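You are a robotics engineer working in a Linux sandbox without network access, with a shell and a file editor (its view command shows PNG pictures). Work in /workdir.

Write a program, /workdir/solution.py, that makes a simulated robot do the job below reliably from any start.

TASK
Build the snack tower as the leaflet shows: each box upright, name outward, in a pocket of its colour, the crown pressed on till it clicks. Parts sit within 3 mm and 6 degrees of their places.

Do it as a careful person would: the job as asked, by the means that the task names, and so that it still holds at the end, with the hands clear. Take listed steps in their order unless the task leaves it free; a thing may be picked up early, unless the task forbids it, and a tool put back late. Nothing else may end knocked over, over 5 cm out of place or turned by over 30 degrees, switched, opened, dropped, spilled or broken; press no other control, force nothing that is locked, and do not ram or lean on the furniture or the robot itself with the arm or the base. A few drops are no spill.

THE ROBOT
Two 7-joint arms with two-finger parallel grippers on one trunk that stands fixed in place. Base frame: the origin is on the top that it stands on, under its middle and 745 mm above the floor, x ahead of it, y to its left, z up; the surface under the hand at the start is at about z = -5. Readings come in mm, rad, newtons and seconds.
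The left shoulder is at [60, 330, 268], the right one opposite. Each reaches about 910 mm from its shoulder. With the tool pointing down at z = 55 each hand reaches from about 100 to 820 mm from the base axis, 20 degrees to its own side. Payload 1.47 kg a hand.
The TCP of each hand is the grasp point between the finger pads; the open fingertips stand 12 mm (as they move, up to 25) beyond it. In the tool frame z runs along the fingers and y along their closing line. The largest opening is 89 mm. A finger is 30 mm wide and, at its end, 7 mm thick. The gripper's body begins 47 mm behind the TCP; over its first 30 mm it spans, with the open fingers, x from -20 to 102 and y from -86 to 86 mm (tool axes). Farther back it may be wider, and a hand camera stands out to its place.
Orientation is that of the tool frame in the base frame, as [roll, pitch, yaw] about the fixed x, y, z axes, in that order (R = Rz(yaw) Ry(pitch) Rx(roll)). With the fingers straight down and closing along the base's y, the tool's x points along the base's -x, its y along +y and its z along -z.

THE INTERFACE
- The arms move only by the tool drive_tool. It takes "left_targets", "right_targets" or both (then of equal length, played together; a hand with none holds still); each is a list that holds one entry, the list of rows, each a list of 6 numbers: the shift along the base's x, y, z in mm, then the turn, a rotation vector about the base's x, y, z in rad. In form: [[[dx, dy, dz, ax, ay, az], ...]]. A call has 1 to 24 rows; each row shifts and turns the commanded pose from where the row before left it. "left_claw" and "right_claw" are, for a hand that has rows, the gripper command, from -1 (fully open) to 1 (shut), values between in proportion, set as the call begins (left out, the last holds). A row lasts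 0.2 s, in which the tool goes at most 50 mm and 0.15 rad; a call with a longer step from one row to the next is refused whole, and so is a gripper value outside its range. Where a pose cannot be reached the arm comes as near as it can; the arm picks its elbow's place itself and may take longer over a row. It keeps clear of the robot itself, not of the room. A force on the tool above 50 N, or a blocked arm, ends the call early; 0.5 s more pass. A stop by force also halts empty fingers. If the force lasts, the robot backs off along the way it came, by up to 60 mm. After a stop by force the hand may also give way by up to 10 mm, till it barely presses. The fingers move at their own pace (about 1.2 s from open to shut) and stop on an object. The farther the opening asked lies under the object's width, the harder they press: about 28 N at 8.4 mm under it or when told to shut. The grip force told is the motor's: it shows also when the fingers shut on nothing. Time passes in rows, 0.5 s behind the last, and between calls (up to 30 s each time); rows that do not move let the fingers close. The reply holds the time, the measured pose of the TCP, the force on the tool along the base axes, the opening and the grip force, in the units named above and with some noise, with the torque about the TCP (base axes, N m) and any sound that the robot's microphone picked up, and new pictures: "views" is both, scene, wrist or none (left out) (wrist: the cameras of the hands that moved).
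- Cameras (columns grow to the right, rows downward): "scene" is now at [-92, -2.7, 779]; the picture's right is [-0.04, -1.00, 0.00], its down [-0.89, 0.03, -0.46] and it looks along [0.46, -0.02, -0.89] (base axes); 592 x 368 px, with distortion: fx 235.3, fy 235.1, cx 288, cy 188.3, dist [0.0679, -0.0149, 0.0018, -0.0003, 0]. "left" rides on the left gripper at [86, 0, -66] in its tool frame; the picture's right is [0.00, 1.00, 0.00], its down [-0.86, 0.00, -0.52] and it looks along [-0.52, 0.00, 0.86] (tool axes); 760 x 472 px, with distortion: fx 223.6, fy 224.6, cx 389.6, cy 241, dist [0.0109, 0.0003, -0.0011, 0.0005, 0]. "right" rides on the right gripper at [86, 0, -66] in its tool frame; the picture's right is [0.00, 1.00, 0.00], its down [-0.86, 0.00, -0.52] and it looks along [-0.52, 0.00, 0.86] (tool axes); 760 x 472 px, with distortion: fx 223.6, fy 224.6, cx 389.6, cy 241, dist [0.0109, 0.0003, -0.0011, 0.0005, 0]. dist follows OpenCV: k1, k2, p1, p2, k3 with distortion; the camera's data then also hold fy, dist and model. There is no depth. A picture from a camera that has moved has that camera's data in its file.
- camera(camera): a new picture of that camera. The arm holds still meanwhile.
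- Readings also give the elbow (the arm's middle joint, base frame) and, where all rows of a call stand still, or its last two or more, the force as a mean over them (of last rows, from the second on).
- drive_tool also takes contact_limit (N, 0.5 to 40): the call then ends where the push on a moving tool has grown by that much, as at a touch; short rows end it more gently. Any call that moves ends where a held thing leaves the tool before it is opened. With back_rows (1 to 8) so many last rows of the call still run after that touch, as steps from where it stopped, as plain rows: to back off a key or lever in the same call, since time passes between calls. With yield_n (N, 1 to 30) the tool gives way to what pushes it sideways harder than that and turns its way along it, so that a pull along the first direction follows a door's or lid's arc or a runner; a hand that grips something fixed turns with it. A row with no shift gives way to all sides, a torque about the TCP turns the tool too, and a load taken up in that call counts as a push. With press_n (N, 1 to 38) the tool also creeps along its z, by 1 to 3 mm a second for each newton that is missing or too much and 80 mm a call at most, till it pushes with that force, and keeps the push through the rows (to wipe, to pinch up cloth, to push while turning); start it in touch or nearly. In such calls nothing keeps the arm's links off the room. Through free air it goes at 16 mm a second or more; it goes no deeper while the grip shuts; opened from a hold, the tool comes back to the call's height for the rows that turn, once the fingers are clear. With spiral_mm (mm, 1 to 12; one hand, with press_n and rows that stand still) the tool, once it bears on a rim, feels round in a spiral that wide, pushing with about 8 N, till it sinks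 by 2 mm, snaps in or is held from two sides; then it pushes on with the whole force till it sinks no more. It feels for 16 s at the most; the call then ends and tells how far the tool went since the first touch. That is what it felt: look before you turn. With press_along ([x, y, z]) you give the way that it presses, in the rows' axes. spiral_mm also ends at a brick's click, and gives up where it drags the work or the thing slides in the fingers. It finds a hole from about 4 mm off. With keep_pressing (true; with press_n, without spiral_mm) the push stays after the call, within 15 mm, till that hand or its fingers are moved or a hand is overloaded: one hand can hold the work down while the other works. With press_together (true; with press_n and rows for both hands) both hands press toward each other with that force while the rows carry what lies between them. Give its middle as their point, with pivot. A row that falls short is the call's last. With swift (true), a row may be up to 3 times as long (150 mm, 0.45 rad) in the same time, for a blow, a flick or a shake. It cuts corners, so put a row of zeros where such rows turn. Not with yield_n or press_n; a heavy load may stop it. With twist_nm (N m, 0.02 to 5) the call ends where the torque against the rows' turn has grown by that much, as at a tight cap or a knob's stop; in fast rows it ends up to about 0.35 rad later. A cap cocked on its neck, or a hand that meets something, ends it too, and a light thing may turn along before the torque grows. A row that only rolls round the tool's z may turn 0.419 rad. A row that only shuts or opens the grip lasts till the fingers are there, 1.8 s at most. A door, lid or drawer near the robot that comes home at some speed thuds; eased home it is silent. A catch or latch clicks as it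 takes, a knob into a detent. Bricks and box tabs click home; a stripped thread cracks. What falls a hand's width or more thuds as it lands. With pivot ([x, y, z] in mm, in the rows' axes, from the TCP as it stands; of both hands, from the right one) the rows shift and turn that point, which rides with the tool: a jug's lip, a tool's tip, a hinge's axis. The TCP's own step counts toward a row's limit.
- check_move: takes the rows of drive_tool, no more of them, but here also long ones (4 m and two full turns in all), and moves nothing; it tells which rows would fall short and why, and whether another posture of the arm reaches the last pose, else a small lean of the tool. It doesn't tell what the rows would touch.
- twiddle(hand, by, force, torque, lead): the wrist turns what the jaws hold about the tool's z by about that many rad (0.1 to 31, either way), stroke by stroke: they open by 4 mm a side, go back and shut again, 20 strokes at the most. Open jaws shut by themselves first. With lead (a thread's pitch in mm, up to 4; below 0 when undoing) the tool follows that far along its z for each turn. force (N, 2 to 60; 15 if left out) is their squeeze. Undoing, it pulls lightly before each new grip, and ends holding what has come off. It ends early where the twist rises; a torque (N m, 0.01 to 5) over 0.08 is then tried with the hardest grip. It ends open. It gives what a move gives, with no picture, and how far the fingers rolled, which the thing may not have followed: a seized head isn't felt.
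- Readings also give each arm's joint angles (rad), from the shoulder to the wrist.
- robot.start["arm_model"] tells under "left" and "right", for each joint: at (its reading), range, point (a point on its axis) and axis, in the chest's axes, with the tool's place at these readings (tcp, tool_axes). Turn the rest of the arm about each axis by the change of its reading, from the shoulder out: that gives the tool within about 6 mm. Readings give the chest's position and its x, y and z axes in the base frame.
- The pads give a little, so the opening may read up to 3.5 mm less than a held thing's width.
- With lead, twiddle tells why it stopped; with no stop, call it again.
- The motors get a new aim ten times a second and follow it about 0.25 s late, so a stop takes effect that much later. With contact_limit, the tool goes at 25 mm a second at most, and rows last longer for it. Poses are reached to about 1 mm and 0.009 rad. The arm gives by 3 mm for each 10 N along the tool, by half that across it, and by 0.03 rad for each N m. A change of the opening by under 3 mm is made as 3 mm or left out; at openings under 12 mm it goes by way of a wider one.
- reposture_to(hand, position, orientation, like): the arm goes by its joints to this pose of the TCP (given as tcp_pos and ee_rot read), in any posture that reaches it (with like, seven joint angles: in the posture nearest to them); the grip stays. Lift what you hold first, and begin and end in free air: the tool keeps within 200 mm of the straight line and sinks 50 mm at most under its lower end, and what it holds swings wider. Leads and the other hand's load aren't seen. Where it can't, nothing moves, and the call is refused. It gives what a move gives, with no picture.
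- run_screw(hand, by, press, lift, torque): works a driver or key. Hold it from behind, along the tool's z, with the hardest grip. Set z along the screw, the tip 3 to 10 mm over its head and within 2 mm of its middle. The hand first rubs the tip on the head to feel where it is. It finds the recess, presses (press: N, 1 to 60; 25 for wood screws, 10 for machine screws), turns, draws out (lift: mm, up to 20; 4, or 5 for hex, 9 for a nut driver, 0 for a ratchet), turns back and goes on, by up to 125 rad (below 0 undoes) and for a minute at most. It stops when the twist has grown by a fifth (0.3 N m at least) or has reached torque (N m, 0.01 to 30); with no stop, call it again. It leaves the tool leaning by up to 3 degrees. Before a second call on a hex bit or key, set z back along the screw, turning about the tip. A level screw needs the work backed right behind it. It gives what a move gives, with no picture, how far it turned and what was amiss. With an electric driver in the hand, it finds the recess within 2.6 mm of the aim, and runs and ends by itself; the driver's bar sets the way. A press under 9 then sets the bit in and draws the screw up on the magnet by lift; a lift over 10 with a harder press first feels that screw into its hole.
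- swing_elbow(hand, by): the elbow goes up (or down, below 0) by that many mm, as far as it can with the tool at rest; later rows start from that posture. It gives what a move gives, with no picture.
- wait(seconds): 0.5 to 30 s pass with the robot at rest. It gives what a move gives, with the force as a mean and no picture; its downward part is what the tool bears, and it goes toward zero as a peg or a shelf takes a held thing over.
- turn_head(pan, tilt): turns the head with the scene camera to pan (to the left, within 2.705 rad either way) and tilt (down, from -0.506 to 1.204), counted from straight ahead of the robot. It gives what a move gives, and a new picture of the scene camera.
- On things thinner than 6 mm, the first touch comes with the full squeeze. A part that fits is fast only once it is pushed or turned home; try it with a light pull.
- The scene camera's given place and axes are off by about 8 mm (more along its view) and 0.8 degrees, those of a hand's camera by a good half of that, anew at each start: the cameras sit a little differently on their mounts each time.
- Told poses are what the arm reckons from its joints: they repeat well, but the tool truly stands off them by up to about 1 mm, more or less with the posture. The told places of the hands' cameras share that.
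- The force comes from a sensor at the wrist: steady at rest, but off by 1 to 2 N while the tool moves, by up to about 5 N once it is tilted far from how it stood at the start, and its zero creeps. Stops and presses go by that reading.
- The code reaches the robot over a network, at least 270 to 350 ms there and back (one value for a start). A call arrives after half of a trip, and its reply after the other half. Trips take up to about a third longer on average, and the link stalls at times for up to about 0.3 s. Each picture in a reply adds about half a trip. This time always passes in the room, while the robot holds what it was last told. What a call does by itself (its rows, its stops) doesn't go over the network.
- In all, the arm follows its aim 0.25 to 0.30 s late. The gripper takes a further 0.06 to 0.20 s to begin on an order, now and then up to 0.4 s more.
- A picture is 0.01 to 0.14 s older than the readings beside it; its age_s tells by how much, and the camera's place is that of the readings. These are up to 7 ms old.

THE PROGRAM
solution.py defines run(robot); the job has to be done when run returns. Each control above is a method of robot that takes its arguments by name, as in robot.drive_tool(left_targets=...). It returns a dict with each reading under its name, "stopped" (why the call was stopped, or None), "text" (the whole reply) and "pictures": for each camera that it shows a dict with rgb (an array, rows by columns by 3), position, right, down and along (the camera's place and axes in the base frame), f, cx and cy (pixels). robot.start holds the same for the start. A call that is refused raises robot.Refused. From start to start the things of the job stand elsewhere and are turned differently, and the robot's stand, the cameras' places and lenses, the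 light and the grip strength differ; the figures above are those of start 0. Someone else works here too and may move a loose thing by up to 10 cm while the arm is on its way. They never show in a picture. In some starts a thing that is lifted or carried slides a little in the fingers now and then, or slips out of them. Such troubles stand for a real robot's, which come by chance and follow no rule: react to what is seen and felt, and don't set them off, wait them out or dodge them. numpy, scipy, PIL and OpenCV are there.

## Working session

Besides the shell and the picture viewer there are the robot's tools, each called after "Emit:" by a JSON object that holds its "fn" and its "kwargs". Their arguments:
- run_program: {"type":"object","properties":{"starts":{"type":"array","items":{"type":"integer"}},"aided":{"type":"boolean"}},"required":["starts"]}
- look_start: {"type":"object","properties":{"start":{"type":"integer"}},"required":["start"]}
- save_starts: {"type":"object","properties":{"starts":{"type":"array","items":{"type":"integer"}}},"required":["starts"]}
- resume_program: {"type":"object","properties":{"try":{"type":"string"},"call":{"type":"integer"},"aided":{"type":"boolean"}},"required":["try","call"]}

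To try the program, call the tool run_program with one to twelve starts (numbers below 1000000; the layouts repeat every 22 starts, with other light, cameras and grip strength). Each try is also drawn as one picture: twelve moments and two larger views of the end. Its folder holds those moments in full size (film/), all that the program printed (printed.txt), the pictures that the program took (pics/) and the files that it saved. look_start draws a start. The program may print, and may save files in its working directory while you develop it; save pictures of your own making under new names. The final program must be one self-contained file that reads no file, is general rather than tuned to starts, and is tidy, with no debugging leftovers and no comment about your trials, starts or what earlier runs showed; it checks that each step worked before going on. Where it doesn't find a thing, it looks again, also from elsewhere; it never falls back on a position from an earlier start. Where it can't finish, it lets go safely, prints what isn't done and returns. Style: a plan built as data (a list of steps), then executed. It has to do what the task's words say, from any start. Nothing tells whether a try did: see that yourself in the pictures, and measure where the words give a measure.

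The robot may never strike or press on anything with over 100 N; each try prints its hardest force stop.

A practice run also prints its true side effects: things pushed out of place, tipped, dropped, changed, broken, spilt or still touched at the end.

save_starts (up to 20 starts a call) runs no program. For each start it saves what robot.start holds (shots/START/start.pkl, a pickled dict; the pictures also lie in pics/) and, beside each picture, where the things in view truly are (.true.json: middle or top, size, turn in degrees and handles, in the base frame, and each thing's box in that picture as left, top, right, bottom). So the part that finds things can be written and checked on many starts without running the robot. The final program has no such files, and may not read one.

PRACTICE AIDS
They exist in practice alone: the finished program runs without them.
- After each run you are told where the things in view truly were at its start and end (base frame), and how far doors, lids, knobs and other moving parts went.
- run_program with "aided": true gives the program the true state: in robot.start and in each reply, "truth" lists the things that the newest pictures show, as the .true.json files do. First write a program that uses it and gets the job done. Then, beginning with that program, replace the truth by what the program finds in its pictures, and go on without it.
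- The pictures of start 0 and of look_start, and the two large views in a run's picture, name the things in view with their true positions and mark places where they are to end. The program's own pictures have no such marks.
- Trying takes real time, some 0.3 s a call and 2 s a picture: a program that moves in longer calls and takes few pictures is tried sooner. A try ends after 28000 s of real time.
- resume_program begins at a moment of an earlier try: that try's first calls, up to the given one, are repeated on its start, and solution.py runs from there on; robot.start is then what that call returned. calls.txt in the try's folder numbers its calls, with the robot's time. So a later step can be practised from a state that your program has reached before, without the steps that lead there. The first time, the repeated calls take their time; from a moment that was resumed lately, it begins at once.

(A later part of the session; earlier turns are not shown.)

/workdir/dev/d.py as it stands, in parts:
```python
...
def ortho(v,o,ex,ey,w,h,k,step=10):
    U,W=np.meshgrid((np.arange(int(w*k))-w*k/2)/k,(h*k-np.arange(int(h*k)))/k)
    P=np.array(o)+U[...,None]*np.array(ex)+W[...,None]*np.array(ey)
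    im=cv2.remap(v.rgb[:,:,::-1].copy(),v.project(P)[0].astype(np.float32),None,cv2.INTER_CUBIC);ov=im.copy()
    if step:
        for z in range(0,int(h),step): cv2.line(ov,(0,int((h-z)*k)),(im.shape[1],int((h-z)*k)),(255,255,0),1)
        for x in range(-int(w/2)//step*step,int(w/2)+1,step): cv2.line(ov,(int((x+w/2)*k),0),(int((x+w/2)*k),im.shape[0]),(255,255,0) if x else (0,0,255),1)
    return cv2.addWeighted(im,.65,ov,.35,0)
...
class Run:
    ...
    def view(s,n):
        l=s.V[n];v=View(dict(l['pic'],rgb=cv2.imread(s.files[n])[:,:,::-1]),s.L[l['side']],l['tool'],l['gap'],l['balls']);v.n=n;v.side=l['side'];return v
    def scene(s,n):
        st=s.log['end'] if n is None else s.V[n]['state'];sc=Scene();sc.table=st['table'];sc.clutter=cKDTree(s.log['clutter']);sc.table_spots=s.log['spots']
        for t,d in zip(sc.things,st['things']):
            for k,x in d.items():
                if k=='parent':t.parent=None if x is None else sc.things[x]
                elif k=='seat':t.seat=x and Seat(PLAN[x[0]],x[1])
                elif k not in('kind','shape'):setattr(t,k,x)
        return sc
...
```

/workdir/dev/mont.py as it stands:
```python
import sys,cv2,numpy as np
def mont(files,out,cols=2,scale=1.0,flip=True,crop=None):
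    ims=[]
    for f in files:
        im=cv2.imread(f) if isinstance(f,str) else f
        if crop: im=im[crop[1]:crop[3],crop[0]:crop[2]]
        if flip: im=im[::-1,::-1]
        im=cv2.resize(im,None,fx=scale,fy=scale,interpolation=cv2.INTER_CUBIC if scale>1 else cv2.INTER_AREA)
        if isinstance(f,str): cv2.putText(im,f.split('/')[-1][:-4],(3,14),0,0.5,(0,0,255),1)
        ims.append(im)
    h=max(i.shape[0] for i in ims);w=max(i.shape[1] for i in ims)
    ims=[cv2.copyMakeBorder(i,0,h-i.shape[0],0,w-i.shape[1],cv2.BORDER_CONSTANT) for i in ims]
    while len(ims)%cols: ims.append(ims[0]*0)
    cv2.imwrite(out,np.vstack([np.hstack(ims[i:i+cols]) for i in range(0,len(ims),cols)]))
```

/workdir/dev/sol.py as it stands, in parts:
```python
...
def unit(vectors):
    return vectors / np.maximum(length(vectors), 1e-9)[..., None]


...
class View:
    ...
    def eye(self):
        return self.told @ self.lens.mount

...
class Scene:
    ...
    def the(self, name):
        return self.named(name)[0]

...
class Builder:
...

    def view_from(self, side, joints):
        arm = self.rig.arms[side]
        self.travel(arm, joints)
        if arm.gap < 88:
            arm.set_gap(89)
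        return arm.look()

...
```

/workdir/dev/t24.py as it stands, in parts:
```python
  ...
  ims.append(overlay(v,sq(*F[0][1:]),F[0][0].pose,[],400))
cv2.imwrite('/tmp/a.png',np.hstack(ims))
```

Emit:
{"fn": "run_program", "kwargs": {"starts": [0,1,3,6,11,15,9,10], "aided": true}}

```text
start 0: the program ran to its end; ended at 1123 s after 526 calls; force stops 0; side effects: none; picture: runs/019_start0/film.png
truly, at the start (base frame, mm): tower base middle [293.0, 7.0, 10.0], turned -77.0 degrees; tower drum middle [428.0, 194.0, 43.0], turned 77.0 degrees; upper tier middle [506.0, -117.0, 36.0], turned -77.0 degrees; wafer snack box middle [213.0, 163.0, 33.0], turned -170.0 degrees; cracker snack box middle [269.0, 173.0, 33.0], turned 111.0 degrees; wafer snack box middle [126.0, 27.0, 33.0], turned -55.0 degrees; cracker snack box middle [169.0, 228.0, 33.0], turned 25.0 degrees; wafer snack box middle [179.0, 298.0, 33.0], turned -112.0 degrees; cracker snack box middle [369.0, 402.0, 33.0], turned 99.0 degrees; wafer snack box middle [459.0, 1.0, 33.0], turned -64.0 degrees; cracker snack box middle [110.0, 81.0, 33.0], turned 32.0 degrees; coconut snack box middle [69.0, 198.0, 26.0], turned -138.0 degrees; coconut snack box middle [253.0, 347.0, 26.0], turned -79.0 degrees; coconut snack box middle [424.0, 342.0, 26.0], turned -135.0 degrees; coconut snack box middle [256.0, 233.0, 26.0], turned 179.0 degrees; large ribbon hoop middle [336.0, -205.0, 14.0], turned -77.0 degrees
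truly, at the end (base frame, mm): tower base middle [293.0, 7.0, 10.0], turned -77.0 degrees; tower drum middle [293.0, 8.0, 57.0], turned -76.0 degrees; upper tier middle [293.0, 8.0, 129.0], turned 15.0 degrees; wafer snack box middle [309.0, -59.0, 47.0], turned 13.0 degrees; cracker snack box middle [352.0, -29.0, 47.0], turned 58.0 degrees; wafer snack box middle [359.0, 23.0, 47.0], turned 103.0 degrees; cracker snack box middle [235.0, 44.0, 47.0], turned -123.0 degrees; wafer snack box middle [278.0, 73.0, 47.0], turned -167.0 degrees; cracker snack box middle [257.0, -50.0, 47.0], turned -32.0 degrees; wafer snack box middle [226.0, -8.0, 47.0], turned -77.0 degrees; cracker snack box middle [330.0, 65.0, 47.0], turned 148.0 degrees; coconut snack box middle [302.0, -28.0, 124.0], turned 15.0 degrees; coconut snack box middle [283.0, 43.0, 124.0], turned -165.0 degrees; coconut snack box middle [329.0, 17.0, 124.0], turned 105.0 degrees; coconut snack box middle [258.0, -2.0, 124.0], turned -75.0 degrees; large ribbon hoop middle [288.0, 6.0, 44.0], turned -77.0 degrees
fit purple box: the left hand did not get where it was sent x1 | fit purple box: right hand would fall short: row 6 (row 6: the arm wou x1
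The tower is built.
END real 1229 cpu 83 sim 1122 calls 521 pics 138

start 1: the program ran to its end; ended at 1282 s after 581 calls; force stops 0; side effects: none; picture: runs/019_start1/film.png
truly, at the start (base frame, mm): tower base middle [321.0, -371.0, 9.0], turned -89.0 degrees; tower drum middle [500.0, 43.0, 41.0], turned 19.0 degrees; upper tier middle [507.0, -568.0, 35.0], turned -83.0 degrees; wafer snack box middle [374.0, -224.0, 31.0], turned 47.0 degrees; cracker snack box middle [283.0, -79.0, 31.0], turned 32.0 degrees; wafer snack box middle [333.0, -146.0, 31.0], turned 179.0 degrees; cracker snack box middle [312.0, -201.0, 31.0], turned -24.0 degrees; wafer snack box middle [485.0, -248.0, 31.0], turned -102.0 degrees; cracker snack box middle [193.0, -134.0, 31.0], turned -124.0 degrees; wafer snack box middle [551.0, -365.0, 31.0], turned 1.0 degrees; cracker snack box middle [500.0, -33.0, 31.0], turned 175.0 degrees; coconut snack box middle [270.0, -19.0, 25.0], turned 118.0 degrees; coconut snack box middle [225.0, -241.0, 25.0], turned -22.0 degrees; coconut snack box middle [457.0, -184.0, 25.0], turned 46.0 degrees; coconut snack box middle [368.0, -91.0, 25.0], turned -135.0 degrees; large ribbon hoop middle [157.0, -613.0, 13.0], turned 109.0 degrees
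truly, at the end (base frame, mm): tower base middle [321.0, -370.0, 9.0], turned -89.0 degrees; tower drum middle [321.0, -371.0, 55.0], turned -89.0 degrees; upper tier middle [321.0, -371.0, 128.0], turned -89.0 degrees; wafer snack box middle [389.0, -369.0, 45.0], turned 91.0 degrees; cracker snack box middle [369.0, -322.0, 45.0], turned 136.0 degrees; wafer snack box middle [320.0, -303.0, 45.0], turned -179.0 degrees; cracker snack box middle [274.0, -419.0, 45.0], turned -44.0 degrees; wafer snack box middle [321.0, -439.0, 45.0], turned 0.0 degrees; cracker snack box middle [273.0, -323.0, 45.0], turned -134.0 degrees; wafer snack box middle [253.0, -371.0, 45.0], turned -91.0 degrees; cracker snack box middle [370.0, -418.0, 45.0], turned 45.0 degrees; coconut snack box middle [358.0, -370.0, 123.0], turned 91.0 degrees; coconut snack box middle [285.0, -372.0, 123.0], turned -89.0 degrees; coconut snack box middle [322.0, -407.0, 123.0], turned 1.0 degrees; coconut snack box middle [321.0, -334.0, 123.0], turned -179.0 degrees; large ribbon hoop middle [322.0, -366.0, 43.0], turned -179.0 degrees
centre large hoop: a part is no longer where it was x2 | fit tier: a part is no longer where it was x1
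The tower is built.
END real 1436 cpu 139 sim 1281 calls 581 pics 166

start 3: the program ran to its end; ended at 1193 s after 530 calls; force stops 0; side effects: none; picture: runs/019_start3/film.png
truly, at the start (base frame, mm): tower base middle [273.0, -114.0, 6.0], turned -100.0 degrees; tower drum middle [448.0, -119.0, 38.0], turned -143.0 degrees; upper tier middle [486.0, -310.0, 31.0], turned -90.0 degrees; wafer snack box middle [346.0, 82.0, 28.0], turned -92.0 degrees; cracker snack box middle [236.0, 95.0, 28.0], turned 113.0 degrees; wafer snack box middle [277.0, 162.0, 28.0], turned -61.0 degrees; cracker snack box middle [492.0, 213.0, 28.0], turned 101.0 degrees; wafer snack box middle [345.0, 169.0, 28.0], turned -45.0 degrees; cracker snack box middle [294.0, 34.0, 28.0], turned -31.0 degrees; wafer snack box middle [411.0, -194.0, 28.0], turned -90.0 degrees; cracker snack box middle [479.0, -5.0, 28.0], turned 58.0 degrees; coconut snack box middle [315.0, 263.0, 21.0], turned -154.0 degrees; coconut snack box middle [179.0, 131.0, 21.0], turned 164.0 degrees; coconut snack box middle [242.0, 263.0, 21.0], turned 30.0 degrees; coconut snack box middle [431.0, 197.0, 21.0], turned -99.0 degrees; large ribbon hoop middle [260.0, -328.0, 9.0], turned -93.0 degrees
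truly, at the end (base frame, mm): tower base middle [273.0, -115.0, 6.0], turned -100.0 degrees; tower drum middle [273.0, -115.0, 52.0], turned 80.0 degrees; upper tier middle [273.0, -116.0, 124.0], turned 80.0 degrees; wafer snack box middle [205.0, -103.0, 42.0], turned -100.0 degrees; cracker snack box middle [311.0, -171.0, 42.0], turned 34.0 degrees; wafer snack box middle [340.0, -128.0, 42.0], turned 79.0 degrees; cracker snack box middle [216.0, -154.0, 42.0], turned -56.0 degrees; wafer snack box middle [285.0, -49.0, 42.0], turned 169.0 degrees; cracker snack box middle [234.0, -60.0, 42.0], turned -146.0 degrees; wafer snack box middle [261.0, -182.0, 42.0], turned -10.0 degrees; cracker snack box middle [329.0, -77.0, 42.0], turned 125.0 degrees; coconut snack box middle [279.0, -80.0, 119.0], turned 170.0 degrees; coconut snack box middle [309.0, -121.0, 119.0], turned 80.0 degrees; coconut snack box middle [266.0, -151.0, 119.0], turned -10.0 degrees; coconut snack box middle [236.0, -109.0, 119.0], turned -100.0 degrees; large ribbon hoop middle [268.0, -114.0, 39.0], turned -100.0 degrees
fit large hoop: a part is no longer where it was x1 | fit large hoop: the large hoop did not stay where it was put x1 | fit purple box: the purple box slipped out of the hand x1 | fit topper: the topper stands otherwise than it did x1 | fit topper: no hand can get at the part x11
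Not done: fit topper, inspect crown
END real 1420 cpu 159 sim 1193 calls 530 pics 144

start 6: the program ran to its end; ended at 1338 s after 606 calls; force stops 0; side effects: none; picture: runs/019_start6/film.png
truly, at the start (base frame, mm): tower base middle [326.0, -225.0, 14.0], turned -85.0 degrees; tower drum middle [426.0, -63.0, 47.0], turned 81.0 degrees; upper tier middle [383.0, -398.0, 40.0], turned -175.0 degrees; wafer snack box middle [189.0, -174.0, 36.0], turned 164.0 degrees; cracker snack box middle [474.0, 122.0, 36.0], turned 84.0 degrees; wafer snack box middle [181.0, -232.0, 36.0], turned 16.0 degrees; cracker snack box middle [490.0, -300.0, 36.0], turned 59.0 degrees; wafer snack box middle [113.0, -175.0, 36.0], turned 45.0 degrees; cracker snack box middle [342.0, -73.0, 36.0], turned 26.0 degrees; wafer snack box middle [250.0, -49.0, 36.0], turned 36.0 degrees; cracker snack box middle [472.0, -217.0, 36.0], turned 27.0 degrees; coconut snack box middle [110.0, -16.0, 30.0], turned 167.0 degrees; coconut snack box middle [206.0, 72.0, 30.0], turned 48.0 degrees; coconut snack box middle [367.0, 118.0, 30.0], turned -179.0 degrees; coconut snack box middle [333.0, 2.0, 30.0], turned -134.0 degrees; large ribbon hoop middle [212.0, -446.0, 18.0], turned 3.0 degrees
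truly, at the end (base frame, mm): tower base middle [326.0, -225.0, 14.0], turned -85.0 degrees; tower drum middle [326.0, -224.0, 61.0], turned -85.0 degrees; upper tier middle [327.0, -225.0, 133.0], turned -86.0 degrees; wafer snack box middle [332.0, -292.0, 50.0], turned 5.0 degrees; cracker snack box middle [274.0, -181.0, 50.0], turned -130.0 degrees; wafer snack box middle [258.0, -230.0, 50.0], turned -85.0 degrees; cracker snack box middle [378.0, -269.0, 50.0], turned 50.0 degrees; wafer snack box middle [321.0, -157.0, 50.0], turned -175.0 degrees; cracker snack box middle [283.0, -276.0, 50.0], turned -40.0 degrees; wafer snack box middle [394.0, -219.0, 50.0], turned 95.0 degrees; cracker snack box middle [370.0, -172.0, 50.0], turned 140.0 degrees; coconut snack box middle [364.0, -222.0, 128.0], turned 95.0 degrees; coconut snack box middle [330.0, -261.0, 128.0], turned 4.0 degrees; coconut snack box middle [290.0, -227.0, 128.0], turned -86.0 degrees; coconut snack box middle [324.0, -188.0, 128.0], turned -176.0 degrees; large ribbon hoop middle [321.0, -225.0, 48.0], turned -85.0 degrees
fit tier: a part is no longer where it was x1 | fit purple box: the purple box slipped out of the hand x1 | fit topper: a part is no longer where it was x1
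The tower is built.
END real 1475 cpu 112 sim 1337 calls 606 pics 165

start 11: the program ran to its end; ended at 1748 s after 722 calls; force stops 0; side effects: none; picture: runs/019_start11/film.png
truly, at the start (base frame, mm): tower base middle [334.0, -9.0, 14.0], turned -79.0 degrees; tower drum middle [274.0, 124.0, 46.0], turned 104.0 degrees; upper tier middle [525.0, -149.0, 39.0], turned -76.0 degrees; wafer snack box middle [300.0, 213.0, 36.0], turned -39.0 degrees; cracker snack box middle [66.0, 110.0, 36.0], turned 37.0 degrees; wafer snack box middle [345.0, 351.0, 36.0], turned -156.0 degrees; cracker snack box middle [203.0, -95.0, 36.0], turned 101.0 degrees; wafer snack box middle [515.0, 29.0, 36.0], turned 69.0 degrees; cracker snack box middle [161.0, 10.0, 36.0], turned -88.0 degrees; wafer snack box middle [303.0, 283.0, 36.0], turned 35.0 degrees; cracker snack box middle [382.0, 443.0, 36.0], turned 123.0 degrees; coconut snack box middle [225.0, 241.0, 29.0], turned 16.0 degrees; coconut snack box middle [365.0, 139.0, 29.0], turned -65.0 degrees; coconut snack box middle [228.0, 369.0, 29.0], turned 34.0 degrees; coconut snack box middle [249.0, 193.0, 29.0], turned 115.0 degrees; large ribbon hoop middle [337.0, -221.0, 17.0], turned -83.0 degrees
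truly, at the end (base frame, mm): tower base middle [334.0, -9.0, 14.0], turned -79.0 degrees; tower drum middle [334.0, -9.0, 60.0], turned 101.0 degrees; upper tier middle [334.0, -9.0, 132.0], turned 101.0 degrees; wafer snack box middle [401.0, 3.0, 50.0], turned 100.0 degrees; cracker snack box middle [278.0, 29.0, 50.0], turned -125.0 degrees; wafer snack box middle [323.0, 57.0, 50.0], turned -170.0 degrees; cracker snack box middle [390.0, -48.0, 50.0], turned 56.0 degrees; wafer snack box middle [346.0, -76.0, 50.0], turned 11.0 degrees; cracker snack box middle [295.0, -65.0, 50.0], turned -35.0 degrees; wafer snack box middle [267.0, -22.0, 50.0], turned -79.0 degrees; cracker snack box middle [373.0, 46.0, 50.0], turned 145.0 degrees; coconut snack box middle [299.0, -16.0, 127.0], turned -79.0 degrees; coconut snack box middle [341.0, -44.0, 128.0], turned 11.0 degrees; coconut snack box middle [328.0, 26.0, 128.0], turned -169.0 degrees; coconut snack box middle [369.0, -2.0, 128.0], turned 101.0 degrees; large ribbon hoop middle [327.0, -10.0, 47.0], turned -80.0 degrees
fit drum: the drum slipped out of the hand x1 | centre small hoop: a small hoop is out of its seat x1 | centre small hoop: the small hoop is nowhere to be seen x11
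Not done: centre small hoop, fit crown, press crown, fit top
END real 1674 cpu 102 sim 1748 calls 722 pics 243

start 15: the program ran to its end; ended at 1125 s after 514 calls; force stops 0; side effects: none; picture: runs/019_start15/film.png
truly, at the start (base frame, mm): tower base middle [329.0, -87.0, 6.0], turned -78.0 degrees; tower drum middle [498.0, 59.0, 39.0], turned -72.0 degrees; upper tier middle [520.0, -247.0, 32.0], turned -84.0 degrees; wafer snack box middle [401.0, -221.0, 28.0], turned 163.0 degrees; cracker snack box middle [426.0, 288.0, 28.0], turned 119.0 degrees; wafer snack box middle [309.0, 87.0, 28.0], turned 122.0 degrees; cracker snack box middle [267.0, 181.0, 28.0], turned 68.0 degrees; wafer snack box middle [522.0, -20.0, 28.0], turned 7.0 degrees; cracker snack box middle [76.0, 182.0, 28.0], turned -15.0 degrees; wafer snack box middle [474.0, -95.0, 28.0], turned -171.0 degrees; cracker snack box middle [545.0, -94.0, 28.0], turned 54.0 degrees; coconut snack box middle [315.0, 224.0, 22.0], turned -62.0 degrees; coconut snack box middle [129.0, 40.0, 22.0], turned 135.0 degrees; coconut snack box middle [388.0, 152.0, 22.0], turned -134.0 degrees; coconut snack box middle [397.0, 66.0, 22.0], turned 157.0 degrees; large ribbon hoop middle [230.0, -329.0, 10.0], turned 94.0 degrees
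truly, at the end (base frame, mm): tower base middle [329.0, -87.0, 6.0], turned -78.0 degrees; tower drum middle [329.0, -86.0, 53.0], turned -78.0 degrees; upper tier middle [329.0, -86.0, 125.0], turned -168.0 degrees; wafer snack box middle [343.0, -153.0, 42.0], turned 12.0 degrees; cracker snack box middle [365.0, -30.0, 42.0], turned 147.0 degrees; wafer snack box middle [395.0, -72.0, 42.0], turned 102.0 degrees; cracker snack box middle [292.0, -143.0, 42.0], turned -33.0 degrees; wafer snack box middle [262.0, -100.0, 42.0], turned -78.0 degrees; cracker snack box middle [386.0, -124.0, 42.0], turned 57.0 degrees; wafer snack box middle [315.0, -20.0, 42.0], turned -168.0 degrees; cracker snack box middle [272.0, -50.0, 42.0], turned -123.0 degrees; coconut snack box middle [322.0, -51.0, 120.0], turned -168.0 degrees; coconut snack box middle [337.0, -122.0, 120.0], turned 12.0 degrees; coconut snack box middle [293.0, -94.0, 120.0], turned -78.0 degrees; coconut snack box middle [365.0, -79.0, 120.0], turned 102.0 degrees; large ribbon hoop middle [324.0, -87.0, 40.0], turned -78.0 degrees
The tower is built.
END real 1205 cpu 80 sim 1125 calls 514 pics 138

start 9: the program ran to its end; ended at 1260 s after 584 calls; force stops 0; side effects: none; picture: runs/019_start9/film.png
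truly, at the start (base frame, mm): tower base middle [267.0, -334.0, 9.0], turned -5.0 degrees; tower drum middle [462.0, -349.0, 42.0], turned -175.0 degrees; upper tier middle [445.0, -539.0, 35.0], turned -94.0 degrees; wafer snack box middle [373.0, -39.0, 32.0], turned 138.0 degrees; cracker snack box middle [465.0, -119.0, 32.0], turned -31.0 degrees; wafer snack box middle [289.0, -34.0, 32.0], turned -9.0 degrees; cracker snack box middle [138.0, 18.0, 32.0], turned 153.0 degrees; wafer snack box middle [261.0, -86.0, 32.0], turned 107.0 degrees; cracker snack box middle [150.0, -157.0, 32.0], turned 55.0 degrees; wafer snack box middle [487.0, -189.0, 32.0], turned 166.0 degrees; cracker snack box middle [458.0, -56.0, 32.0], turned -114.0 degrees; coconut snack box middle [135.0, -222.0, 25.0], turned -125.0 degrees; coconut snack box middle [295.0, 30.0, 25.0], turned 44.0 degrees; coconut snack box middle [68.0, -109.0, 25.0], turned -132.0 degrees; coconut snack box middle [483.0, -266.0, 25.0], turned -6.0 degrees; large ribbon hoop middle [48.0, -520.0, 13.0], turned 179.0 degrees
truly, at the end (base frame, mm): tower base middle [283.0, -336.0, 9.0], turned -5.0 degrees; tower drum middle [283.0, -336.0, 56.0], turned -95.0 degrees; upper tier middle [283.0, -335.0, 128.0], turned -95.0 degrees; wafer snack box middle [276.0, -404.0, 46.0], turned -5.0 degrees; cracker snack box middle [231.0, -380.0, 46.0], turned -50.0 degrees; wafer snack box middle [351.0, -342.0, 46.0], turned 85.0 degrees; cracker snack box middle [334.0, -292.0, 46.0], turned 130.0 degrees; wafer snack box middle [289.0, -267.0, 46.0], turned 175.0 degrees; cracker snack box middle [238.0, -283.0, 46.0], turned -140.0 degrees; wafer snack box middle [215.0, -330.0, 46.0], turned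 -95.0 degrees; cracker snack box middle [327.0, -388.0, 46.0], turned 40.0 degrees; coconut snack box middle [247.0, -332.0, 123.0], turned -95.0 degrees; coconut snack box middle [287.0, -298.0, 123.0], turned 175.0 degrees; coconut snack box middle [280.0, -372.0, 123.0], turned -5.0 degrees; coconut snack box middle [320.0, -338.0, 123.0], turned 85.0 degrees; large ribbon hoop middle [282.0, -342.0, 43.0], turned -5.0 degrees
fit large hoop: the large hoop stands otherwise than it did x1 | fit large hoop: a part is no longer where it was x1 | fit topper: the topper stands otherwise than it did x1 | fit topper: no hand can get at the part x11
Not done: fit topper, inspect crown
END real 1457 cpu 157 sim 1260 calls 584 pics 159

start 10: the program ran to its end; ended at 1361 s after 612 calls; force stops 0; side effects: none; picture: runs/019_start10/film.png
truly, at the start (base frame, mm): tower base middle [232.0, -294.0, 14.0], turned -106.0 degrees; tower drum middle [429.0, -232.0, 47.0], turned -109.0 degrees; upper tier middle [313.0, -536.0, 40.0], turned 75.0 degrees; wafer snack box middle [297.0, -76.0, 36.0], turned 11.0 degrees; cracker snack box middle [238.0, -116.0, 36.0], turned -164.0 degrees; wafer snack box middle [10.0, -236.0, 36.0], turned 85.0 degrees; cracker snack box middle [293.0, -172.0, 36.0], turned -127.0 degrees; wafer snack box middle [156.0, -25.0, 36.0], turned 177.0 degrees; cracker snack box middle [145.0, -91.0, 36.0], turned 50.0 degrees; wafer snack box middle [281.0, 14.0, 36.0], turned 10.0 degrees; cracker snack box middle [409.0, -310.0, 36.0], turned 109.0 degrees; coconut snack box middle [135.0, 64.0, 30.0], turned -131.0 degrees; coconut snack box middle [56.0, -168.0, 30.0], turned -9.0 degrees; coconut snack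 box middle [353.0, -181.0, 30.0], turned -160.0 degrees; coconut snack box middle [440.0, -130.0, 30.0], turned -44.0 degrees; large ribbon hoop middle [98.0, -497.0, 18.0], turned -104.0 degrees
truly, at the end (base frame, mm): tower base middle [275.0, -297.0, 14.0], turned -106.0 degrees; tower drum middle [275.0, -296.0, 61.0], turned -106.0 degrees; upper tier middle [275.0, -296.0, 133.0], turned 164.0 degrees; wafer snack box middle [293.0, -231.0, 50.0], turned 164.0 degrees; cracker snack box middle [334.0, -263.0, 50.0], turned 120.0 degrees; wafer snack box middle [257.0, -363.0, 50.0], turned -16.0 degrees; cracker snack box middle [216.0, -330.0, 50.0], turned -60.0 degrees; wafer snack box middle [341.0, -315.0, 50.0], turned 74.0 degrees; cracker snack box middle [241.0, -237.0, 50.0], turned -151.0 degrees; wafer snack box middle [209.0, -279.0, 50.0], turned -106.0 degrees; cracker snack box middle [309.0, -356.0, 50.0], turned 30.0 degrees; coconut snack box middle [265.0, -331.0, 128.0], turned -15.0 degrees; coconut snack box middle [240.0, -286.0, 128.0], turned -106.0 degrees; coconut snack box middle [310.0, -306.0, 128.0], turned 74.0 degrees; coconut snack box middle [284.0, -261.0, 128.0], turned 164.0 degrees; large ribbon hoop middle [272.0, -302.0, 48.0], turned -16.0 degrees
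fit topper: a part is no longer where it was x3 | fit topper: the topper did not stay where it was put x1
The tower is built.
END real 1499 cpu 152 sim 1360 calls 611 pics 167
```

View /workdir/runs/019_start0/film.png

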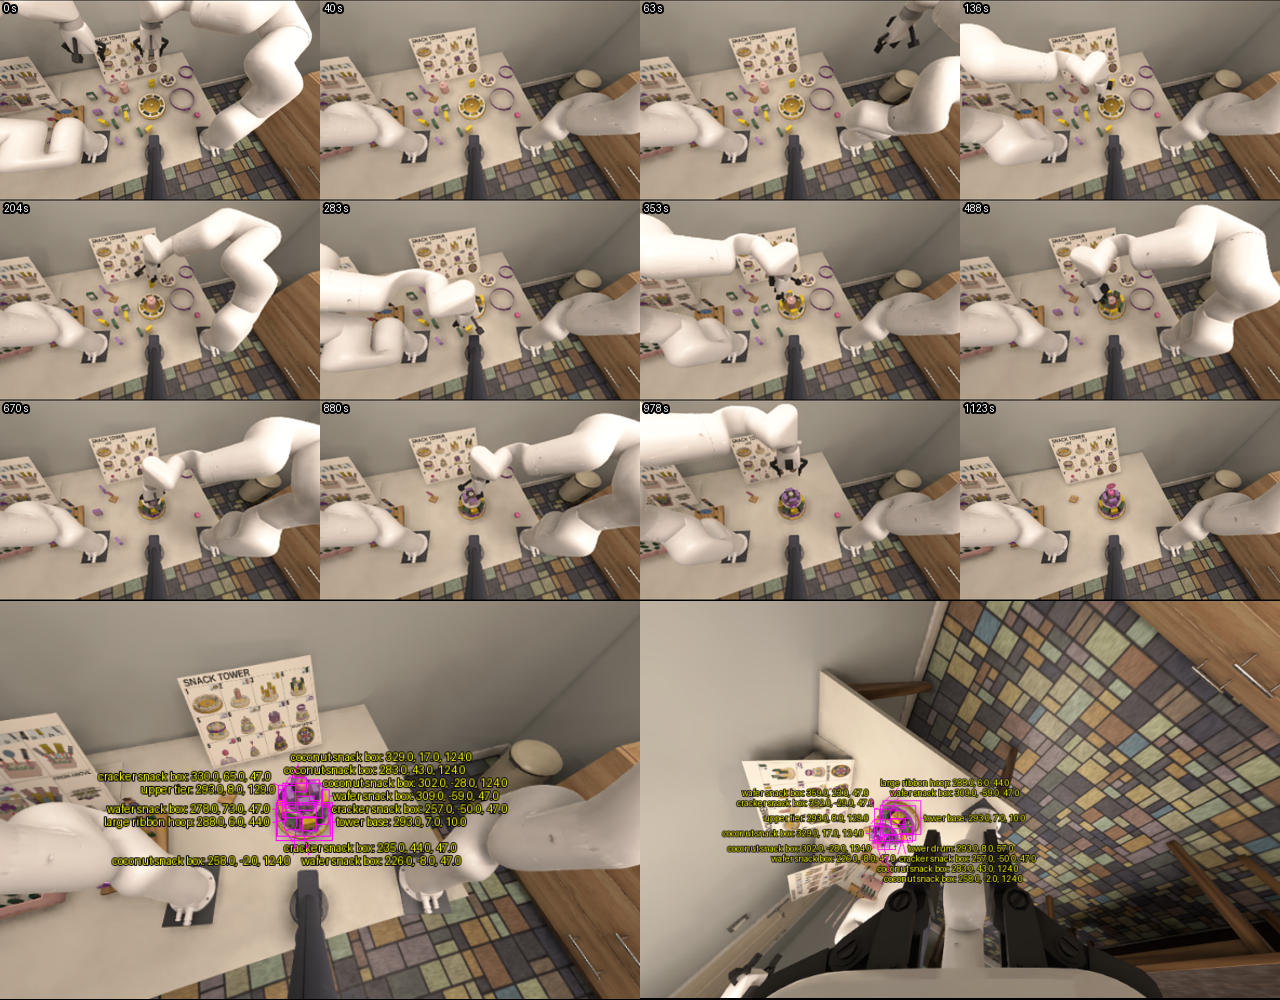

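```bash
cd /workdir; cd runs; sed -n '/STEP.*fit small hoop/,$p' 019_start0/trace.txt | cut -c1-175; ls 019_start0 019_start0/film
```

```text
STEP call 418 t915 fit small hoop
MOVE call 418 t915 small hoop right 0 c3 w40 g0 lean 0/0 [ 583.1 -270.4   -4.4] [294.    7.5 106.3]
   track small hoop [115] OK m1.56 q0.73 s1.12 w2654 n221 [-0.2 -0.4  0.5  0.   0.   0. ]
   track small hoop [116] OK m1.61 q0.95 s1.04 w7831 n171 [ 0.3 -0.1 -0.2 -0.  -0.  -1.5]
   feel (5,) False [ 0.2  0.3 -0.6 -0.4  0.2 -0.2] [-0.2 -0.2  0.6]
   held gap 36.8 F 17.2 [-0.3  0.  -0.3  0.   0.   0. ]
   track small hoop [117] OK m1.38 q0.71 s0.95 w12876 n124 [ 0.9 -0.5 -1.1 -0.2  0.3 -0.5]
   track tier [117] OK m1.56 q1.01 s0.95 w5623 n448 [-0.4  0.1 -0.1  0.  -0.  -0. ] off [ 0.  -0.2 -0.2  0.1  0.   3.2]
   feel (5,) False [-1.2  0.6 -0.  -0.2  0.2 -0.3] [-0.3  0.1  0.5]
   track small hoop [118] OK m1.34 q0.61 s0.98 w12837 n124 [ 0.4 -0.   0.3 -0.1 -0.4 -0. ]
   track tier [118] OK m1.54 q1.02 s0.93 w12568 n468 [ 0.2 -0.1  0.1 -0.  -0.  -0.1] off [-0.1  0.1 -0.4  0.1  0.   3.3]
   feel (2, 4) True [-0.5  0.5  5.5  0.2  0.  -0.3] [-0.9  0.3  2.1]
   track tier [119] OK m1.50 q0.96 s0.92 w5034 n424 [-0.5 -0.2  0.4 -0.   0.   0. ] off [-0.2 -0.4 -0.7  0.1  0.   3.2]
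   track small hoop [119] OK m1.38 q0.48 s1.10 w1244 n77 [ 0.7 -0.7 -0.   0.   0.   0. ]
STEP call 440 t961 centre small hoop
   track base [120, 121, 122] OK m1.36 q0.79 s0.89 w28806 n3421 [-0.4  0.3 -0.5 -0.  -0.  -0.1]
   track small hoop [120, 121, 122] OK m1.43 q0.86 s0.91 w3089 n367 [-0.  -0.1 -1.5  0.3 -0.2 -0.1] off [-0.6  0.6  1.5 -0.2 -0.3  0.1]
STEP call 449 t983 fit crown
MOVE call 449 t983 crown left 0 c4 w38 g0 lean 15/15 [ 215.7 -284.8   -5.2] [293.7   7.4 160. ]
   track crown [123] OK m1.84 q1.08 s1.19 w1426 n55 [ 0.8 -0.4 -0.   0.  -0.   0. ]
   track crown [124] OK m1.84 q1.10 s1.18 w3112 n55 [ 0.1  0.2 -0.3  0.   0.   0. ]
   feel (5,) False [-0.2  0.4 -0.5  0.1 -0.   0.2] [-0.6  0.9  1.3]
   held gap 35.1 F 16.6 [ 0.2  0.  -0.4  0.   0.   0. ]
   track crown [125] OK m1.80 q1.11 s1.14 w3687 n55 [-0.1  0.1 -0.1 -0.1  0.   0.2]
   track tier [125] OK m1.53 q0.93 s0.98 w5851 n660 [-0.3 -0.   0.9  0.   0.   0.2] off [-0.7 -0.4 -1.5  0.1  0.   3.1]
   feel (5,) False [-0.3 -0.8 -0.5 -0.1 -0.  -0.1] [0.1 0.9 0.3]
   track crown [126] OK m1.73 q1.11 s1.07 w3693 n55 [ 0.2 -0.   0.4 -0.2 -0.   0.4]
   track tier [126] OK m1.46 q0.87 s0.94 w14274 n513 [ 0.1  0.  -0.5  0.   0.   0. ] off [-0.5 -0.4 -1.1  0.1  0.   3. ]
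   feel (2, 4) True [ 0.4 -0.7  5.3  0.1  0.2  0.2] [0.  1.  0.8]
   track tier [127] OK m1.50 q0.89 s0.96 w5081 n553 [-0.1 -0.2  0.7 -0.  -0.  -0. ] off [-0.8 -0.2 -1.7  0.1  0.   3. ]
   track crown [127] OK m1.80 q1.08 s1.15 w1406 n55 [-0.1 -0.  -0.8 -0.  -0.  -0. ]
STEP call 468 t1021 press crown
   track crown [128] OK m1.55 q0.77 s1.09 w955 n55 [-0.8 -0.6 -0.7  0.   0.   0. ] off [ 0.9 -0.6  1.4  0.   0.   0. ]
   track crown [129] OK m1.83 q1.08 s1.18 w1958 n55 [-0.  -0.3 -0.3 -0.   0.  -0. ] off [ 0.9 -0.9  1.8  0.   0.   0. ]
   feel (5,) True [ 0.4  0.1  3.9 -0.2  0.3 -0.2] [-0.3 -0.1  1.1]
   call 489 drive_tool None snap
STEP call 490 t1057 fit topper
MOVE call 490 t1057 topper right 0 c0 w5 g0 lean 2/0 [362.4 269.1   6.6] [293.2   6.8 174.8]
   track topper [130] OK m0.96 q-0.25 s1.11 w15 n64 [-0.  -0.5 -0.  -0.2  0.  -0.5]
   track topper [131] OK m1.48 q0.37 s1.25 w24 n60 [-0.1 -0.4 -0.1  0.6  0.4 -0.7]
   feel (5,) False [-0.5  0.1 -1.  -0.3 -0.1 -0.2] [-0.6  0.   0.6]
   held gap 5.2 F 26.2 [-0.   0.  -0.2  0.   0.   0. ]
   track topper [132] OK m1.42 q0.26 s1.27 w3 n57 [-2.6  0.1 -0.2 -0.1 -1.9 -0.8]
   track crown [132] OK m1.28 q0.37 s1.05 w723 n55 [ 1.   0.5 -0.   0.   0.   0. ] off [-0.1 -0.4  1.8  0.   0.   0. ]
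   feel (5,) False [-0.2 -0.8 -0.9 -0.2 -0.4  0.3] [-0.6  0.1  0.4]
   track topper [133] OK m1.02 q-0.28 s1.19 w3 n60 [-0.  -0.   0.2  0.1  0.  -0. ]
   track crown [133] OK m1.79 q1.08 s1.14 w1377 n46 [0.3 0.  0.1 0.  0.  0. ] off [-0.4 -0.3  1.7  0.   0.   0. ]
   feel (2, 4) True [ 0.2 -1.4  2.   0.4 -0.3 -0.2] [-0.3 -0.5  1.1]
   track crown [134] OK m1.45 q0.81 s0.97 w572 n38 [-0.2 -0.2 -0.2  0.   0.   0. ] off [-0.2 -0.6  1.9  0.   0.   0. ]
   track topper [134] OK m1.21 q0.05 s1.18 w21 n70 [-0.2  0.3 -0.  -3.1 -0.   1.3]
STEP call 509 t1091 inspect crown
   POSTURE 510 [-0.76, 0.02, 0.83, 1.5, 0.02, 1.78, -0.42] [-0.4, 0.02, 0.47, 1.5, 0.03, 1.78, -0.43]
   track base [135, 136, 137] OK m1.27 q0.72 s0.84 w25239 n3636 [-0.3  0.1 -0.4  0.  -0.   0.3]
   track crown [135, 136, 137] OK m1.72 q1.20 s1.00 w3876 n400 [ 0.8  0.2  1.8  0.5  0.6 -0.8] off [-0.5  0.2  0.2  0.1  0.8  0.8]
   track topper [135, 136, 137] OK m2.05 q1.60 s1.09 w1397 n262 [0.6 0.  0.2 0.1 0.5 0.1] off [-0.   0.8 -0.1  3.4  1.1 -0.7]
!! The tower is built.
!! END real 1229 cpu 83 sim 1122 calls 521 pics 138
019_start0:
calls.txt
film
film.png
log.pkl
pics
printed.txt
solution.py
trace.txt

019_start0/film:
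00_0s.png
01_40s.png
02_63s.png
03_136s.png
04_204s.png
05_283s.png
06_353s.png
07_488s.png
08_670s.png
09_880s.png
10_978s.png
11_1123s.png
```

```bash
cd /workdir/dev; cat > fin.py <<'E'
# close-ups of the finished towers: fin.py RUN
from d import *
ims=[]
for d in sorted(glob.glob(f'/workdir/runs/{sys.argv[1]}_start*'),key=lambda d:int(d.split('start')[-1])):
    R=Run(d.split('/')[-1]);sc=R.scene(None);b=sc.the('base').pose
    N=[n for n in range(len(R.V)) if R.V[n]['by']=='view_from'][-3:];c=b[:3,3]+135*Z
    V=sorted([R.view(n) for n in N],key=lambda v:(v.eye[:3,3]-c)@b[:3,1])
    for v in V[:int(sys.argv[2]) if sys.argv[2:] else 1]:
        w=unit(v.eye[:3,3]-c);ex=unit(np.cross(Z,w));ey=np.cross(w,ex)
        im=ortho(v,c-95*ey,ex,ey,140,215,1.9,0);cv2.putText(im,d.split('start')[-1],(3,14),0,.5,(0,0,255),1);ims.append(im)
mont(ims,'/tmp/a.png',cols=6 if len(ims)>8 else 4,flip=False)
E
OMP_NUM_THREADS=1 python3 fin.py 019; cd ../runs; for n in 3 9 10 6; do echo == $n; sed -n '/STEP.*fit topper/,$p' 019_start$n/trace.txt | grep -v "no hand" | cut -c1-150 | head -32; done
```

```text
== 3
STEP call 523 t1177 fit topper
MOVE call 523 t1177 topper left 0 c0 w5 g0 lean 3/0 [477.1  98.4   1.4] [ 272.8 -114.4  170. ]
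   track topper [143] OK m0.98 q1.42 s0.13 w115 n107 [ -5.3  -2.6  -3.4 -14.2   7.7 -35.5]
!! fit topper: the topper stands otherwise than it did
!! Not done: fit topper, inspect crown
!! END real 1420 cpu 159 sim 1193 calls 530 pics 144
== 9
STEP call 577 t1246 fit topper
MOVE call 577 t1246 topper right 0 c0 w5 g0 lean 2/0 [ 353.  -118.4    6.9] [ 282.4 -334.   174. ]
   track topper [158] OK m0.89 q1.32 s0.10 w160 n111 [ 2.4  4.6  0.7 18.   1.2 43.5]
!! fit topper: the topper stands otherwise than it did
!! Not done: fit topper, inspect crown
!! END real 1457 cpu 157 sim 1260 calls 584 pics 159
== 10
STEP call 526 t1165 fit topper
MOVE call 526 t1165 topper right 0 c0 w5 g0 lean 2/0 [368.1 -97.8  10.5] [ 274.3 -296.6  176.9]
   track topper [138] LOST m0.62 q-0.72 s1.05 w7 n64 [ 0.2  0.5  0.  -0.  -0.8 -0.4]
!! fit topper: a part is no longer where it was
   track holder [139, 140, 141] OK m1.73 q1.18 s1.02 w5100 n315 [-0.3 -0.2  0.6  0.  -0.   0.4]
MOVE call 538 t1187 topper right 0 c0 w5 g0 lean 2/0 [367.8 -98.5  10. ] [ 274.3 -296.6  176.9]
   track topper [142] LOST m0.62 q-0.51 s0.93 w3 n58 [ 0.2  0.9 -0.  -0.5 -0.5 -1.4]
!! fit topper: a part is no longer where it was
   track holder [143, 144, 145] OK m1.72 q1.16 s1.03 w4692 n315 [-0.4 -0.2 -0.2 -0.  -0.   0. ]
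MOVE call 550 t1220 topper right 0 c0 w5 g0 lean 2/0 [367.9 -99.   10.2] [ 274.3 -296.6  176.9]
   track topper [146] LOST m0.70 q-0.74 s1.14 w7 n63 [ 0.   0.3 -0.   0.3 -0.1 -0.9]
!! fit topper: a part is no longer where it was
   track holder [147, 148, 149] OK m1.74 q1.17 s1.04 w5853 n315 [-0.1 -0.2  0.2 -0.   0.  -0.3]
MOVE call 562 t1249 topper right 0 c0 w5 g0 lean 2/0 [367.8 -98.7  10. ] [ 274.3 -296.6  176.9]
   track topper [150] OK m0.85 q-0.50 s1.15 w3 n57 [-0.   1.3 -0.  -0.5 -0.1 -1.1]
   track topper [151] OK m1.07 q-0.13 s1.15 w17 n59 [ 0.1 -1.1 -0.   0.5 -0.4  1.1]
   feel (5,) False [ 0.2 -0.1 -0.7  0.1 -0.   0.4] [ 0.   0.5 -0.3]
   held gap 5.1 F 26.9 [-0.1  0.  -0.4  0.   0.   0. ]
   track topper [152] OK m1.20 q-0.15 s1.28 w4 n53 [-1.1 -0.3 -0.4  0.1 -0.5 -2.6]
   track crown [152] OK m1.78 q1.03 s1.16 w741 n55 [ 0.3 -0.8 -0.1  0.   0.   0. ] off [ 0.7  0.4  1.6  0.   0.  -0. ]
   feel (5,) False [-0.7 -0.4 -0.8  0.2  0.1 -0.3] [ 0.   0.7 -0.5]
   track topper [153] OK m1.26 q-0.11 s1.32 w2 n54 [ 0.2  0.2 -0.1 -0.2  0.4  0.7]
   track crown [153] OK m1.78 q1.08 s1.13 w1482 n47 [ 0.3 -0.   0.1  0.   0.   0. ] off [ 1.1  0.3  1.5  0.   0.  -0. ]
   feel (2, 4) True [-0.5 -0.5  3.4  0.  -0.1  0. ] [-0.4  0.9  0.1]
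   track crown [154] OK m1.62 q0.91 s1.07 w629 n39 [ 0.  -0.  -0.2  0.   0.   0. ] off [ 1.1  0.4  1.7  0.   0.  -0. ]
   track topper [154] LOST m0.72 q-0.41 s0.96 w34 n56 [-0.1  0.3 -0.   2.4  0.2 -8.1]
!! fit topper: the topper did not stay where it was put
   track holder [155, 156] OK m1.74 q1.16 s1.04 w2255 n199 [-0.4  0.9 -0.4  0.  -0.   0.4]
STEP call 604 t1340 inspect crown
   track base [164, 165, 166] OK m1.20 q0.70 s0.78 w20296 n3629 [ 0.3  0.7 -0.5  0.   0.   0.1]
   track crown [164, 165, 166] OK m1.61 q1.12 s0.94 w3168 n364 [ 0.4  0.6  0.3 -2.3  0.6 -1.4] off [ 1.1  1.1  1.4  2.2 -1.   1.4]
   track topper [164, 165, 166] OK m1.86 q1.38 s1.03 w1027 n218 [ 0.5  1.1 -0.6 -0.9  0.2 -0.2] off [-0.5 -0.5 -1.1  3.  -1.4 -1.5]
== 6
STEP call 561 t1238 fit topper
MOVE call 561 t1238 topper right 0 c0 w5 g0 lean 3/0 [496.   40.3  10.7] [ 327.  -225.4  177.7]
   track topper [154] LOST m0.70 q-0.70 s1.12 w6 n64 [-0.  -0.5 -0.   0.4  0.   1.5]
!! fit topper: a part is no longer where it was
   track holder [155, 156] OK m1.72 q1.17 s1.02 w3917 n192 [ 0.3 -0.4  0.4  0.   0.   0.1]
MOVE call 575 t1269 topper right 0 c0 w5 g0 lean 2/0 [495.7  40.9  10.3] [ 327.  -225.4  177.7]
   track topper [157] OK m0.96 q-0.36 s1.17 w12 n65 [-0.  -0.3 -0.  -0.5  0.1 -0.5]
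   track topper [158] OK m1.15 q-0.10 s1.21 w17 n77 [-0.  -0.1 -0.1  0.3  0.1 -0.1]
   feel (5,) False [-0.1 -0.9 -0.  -0.  -0.3 -0.1] [-0.2  0.1 -0.4]
   held gap 5.2 F 26.2 [ 0.7  0.  -0.6  0.   0.   0. ]
   track topper [159] OK m1.70 q0.81 s1.21 w24 n62 [-1.6  0.1 -0.3 -0.1 -1.2 -0.1]
   track crown [159] OK m1.74 q1.04 s1.12 w718 n55 [ 0.9 -0.2  0.1  0.   0.   0. ] off [-1.1 -0.3  1.5  0.   0.   0. ]
   feel (5,) False [ 0.2  0.1 -1.   0.  -0.2 -0. ] [-0.2  0.1 -0.5]
   track topper [160] OK m1.43 q0.51 s1.12 w22 n63 [-0.3 -0.3 -0.2  0.3 -0.2 -0.7]
   track crown [160] OK m1.80 q1.08 s1.15 w1357 n46 [-0.  -0.2  0.2  0.   0.   0. ] off [-1.1 -0.5  1.3  0.   0.   0. ]
   feel (2, 4) True [ 0.7 -0.5  3.3 -0.2  0.   0.2] [-0.4 -0.3  0.1]
   track crown [161] OK m1.50 q0.84 s0.99 w582 n38 [-0.   0.2 -0.1  0.   0.   0. ] off [-1.1 -0.3  1.4  0.   0.   0. ]
   track topper [161] OK m1.27 q0.09 s1.21 w24 n70 [-0.   0.1 -0.  -3.2 -0.3 -0.6]
STEP call 598 t1315 inspect crown
   track base [162, 163, 164] OK m1.32 q0.81 s0.84 w23563 n3486 [ 0.3 -0.3  0.5 -0.  -0.  -0. ]
   track crown [162, 163, 164] OK m1.63 q1.06 s0.99 w3532 n356 [-0.6  0.2  0.1  0.2 -0.3  0.9] off [-0.8 -0.9  1.3 -0.3  0.1 -0.9]
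   track topper [162, 163, 164] OK m1.68 q1.06 s1.04 w1206 n215 [ 0.4  0.   0.1 -0.   0.3 -0.1] off [ 0.   0.6 -0.1  3.2 -0.2 -0.3]
!! The tower is built.
!! END real 1475 cpu 112 sim 1337 calls 606 pics 165
```

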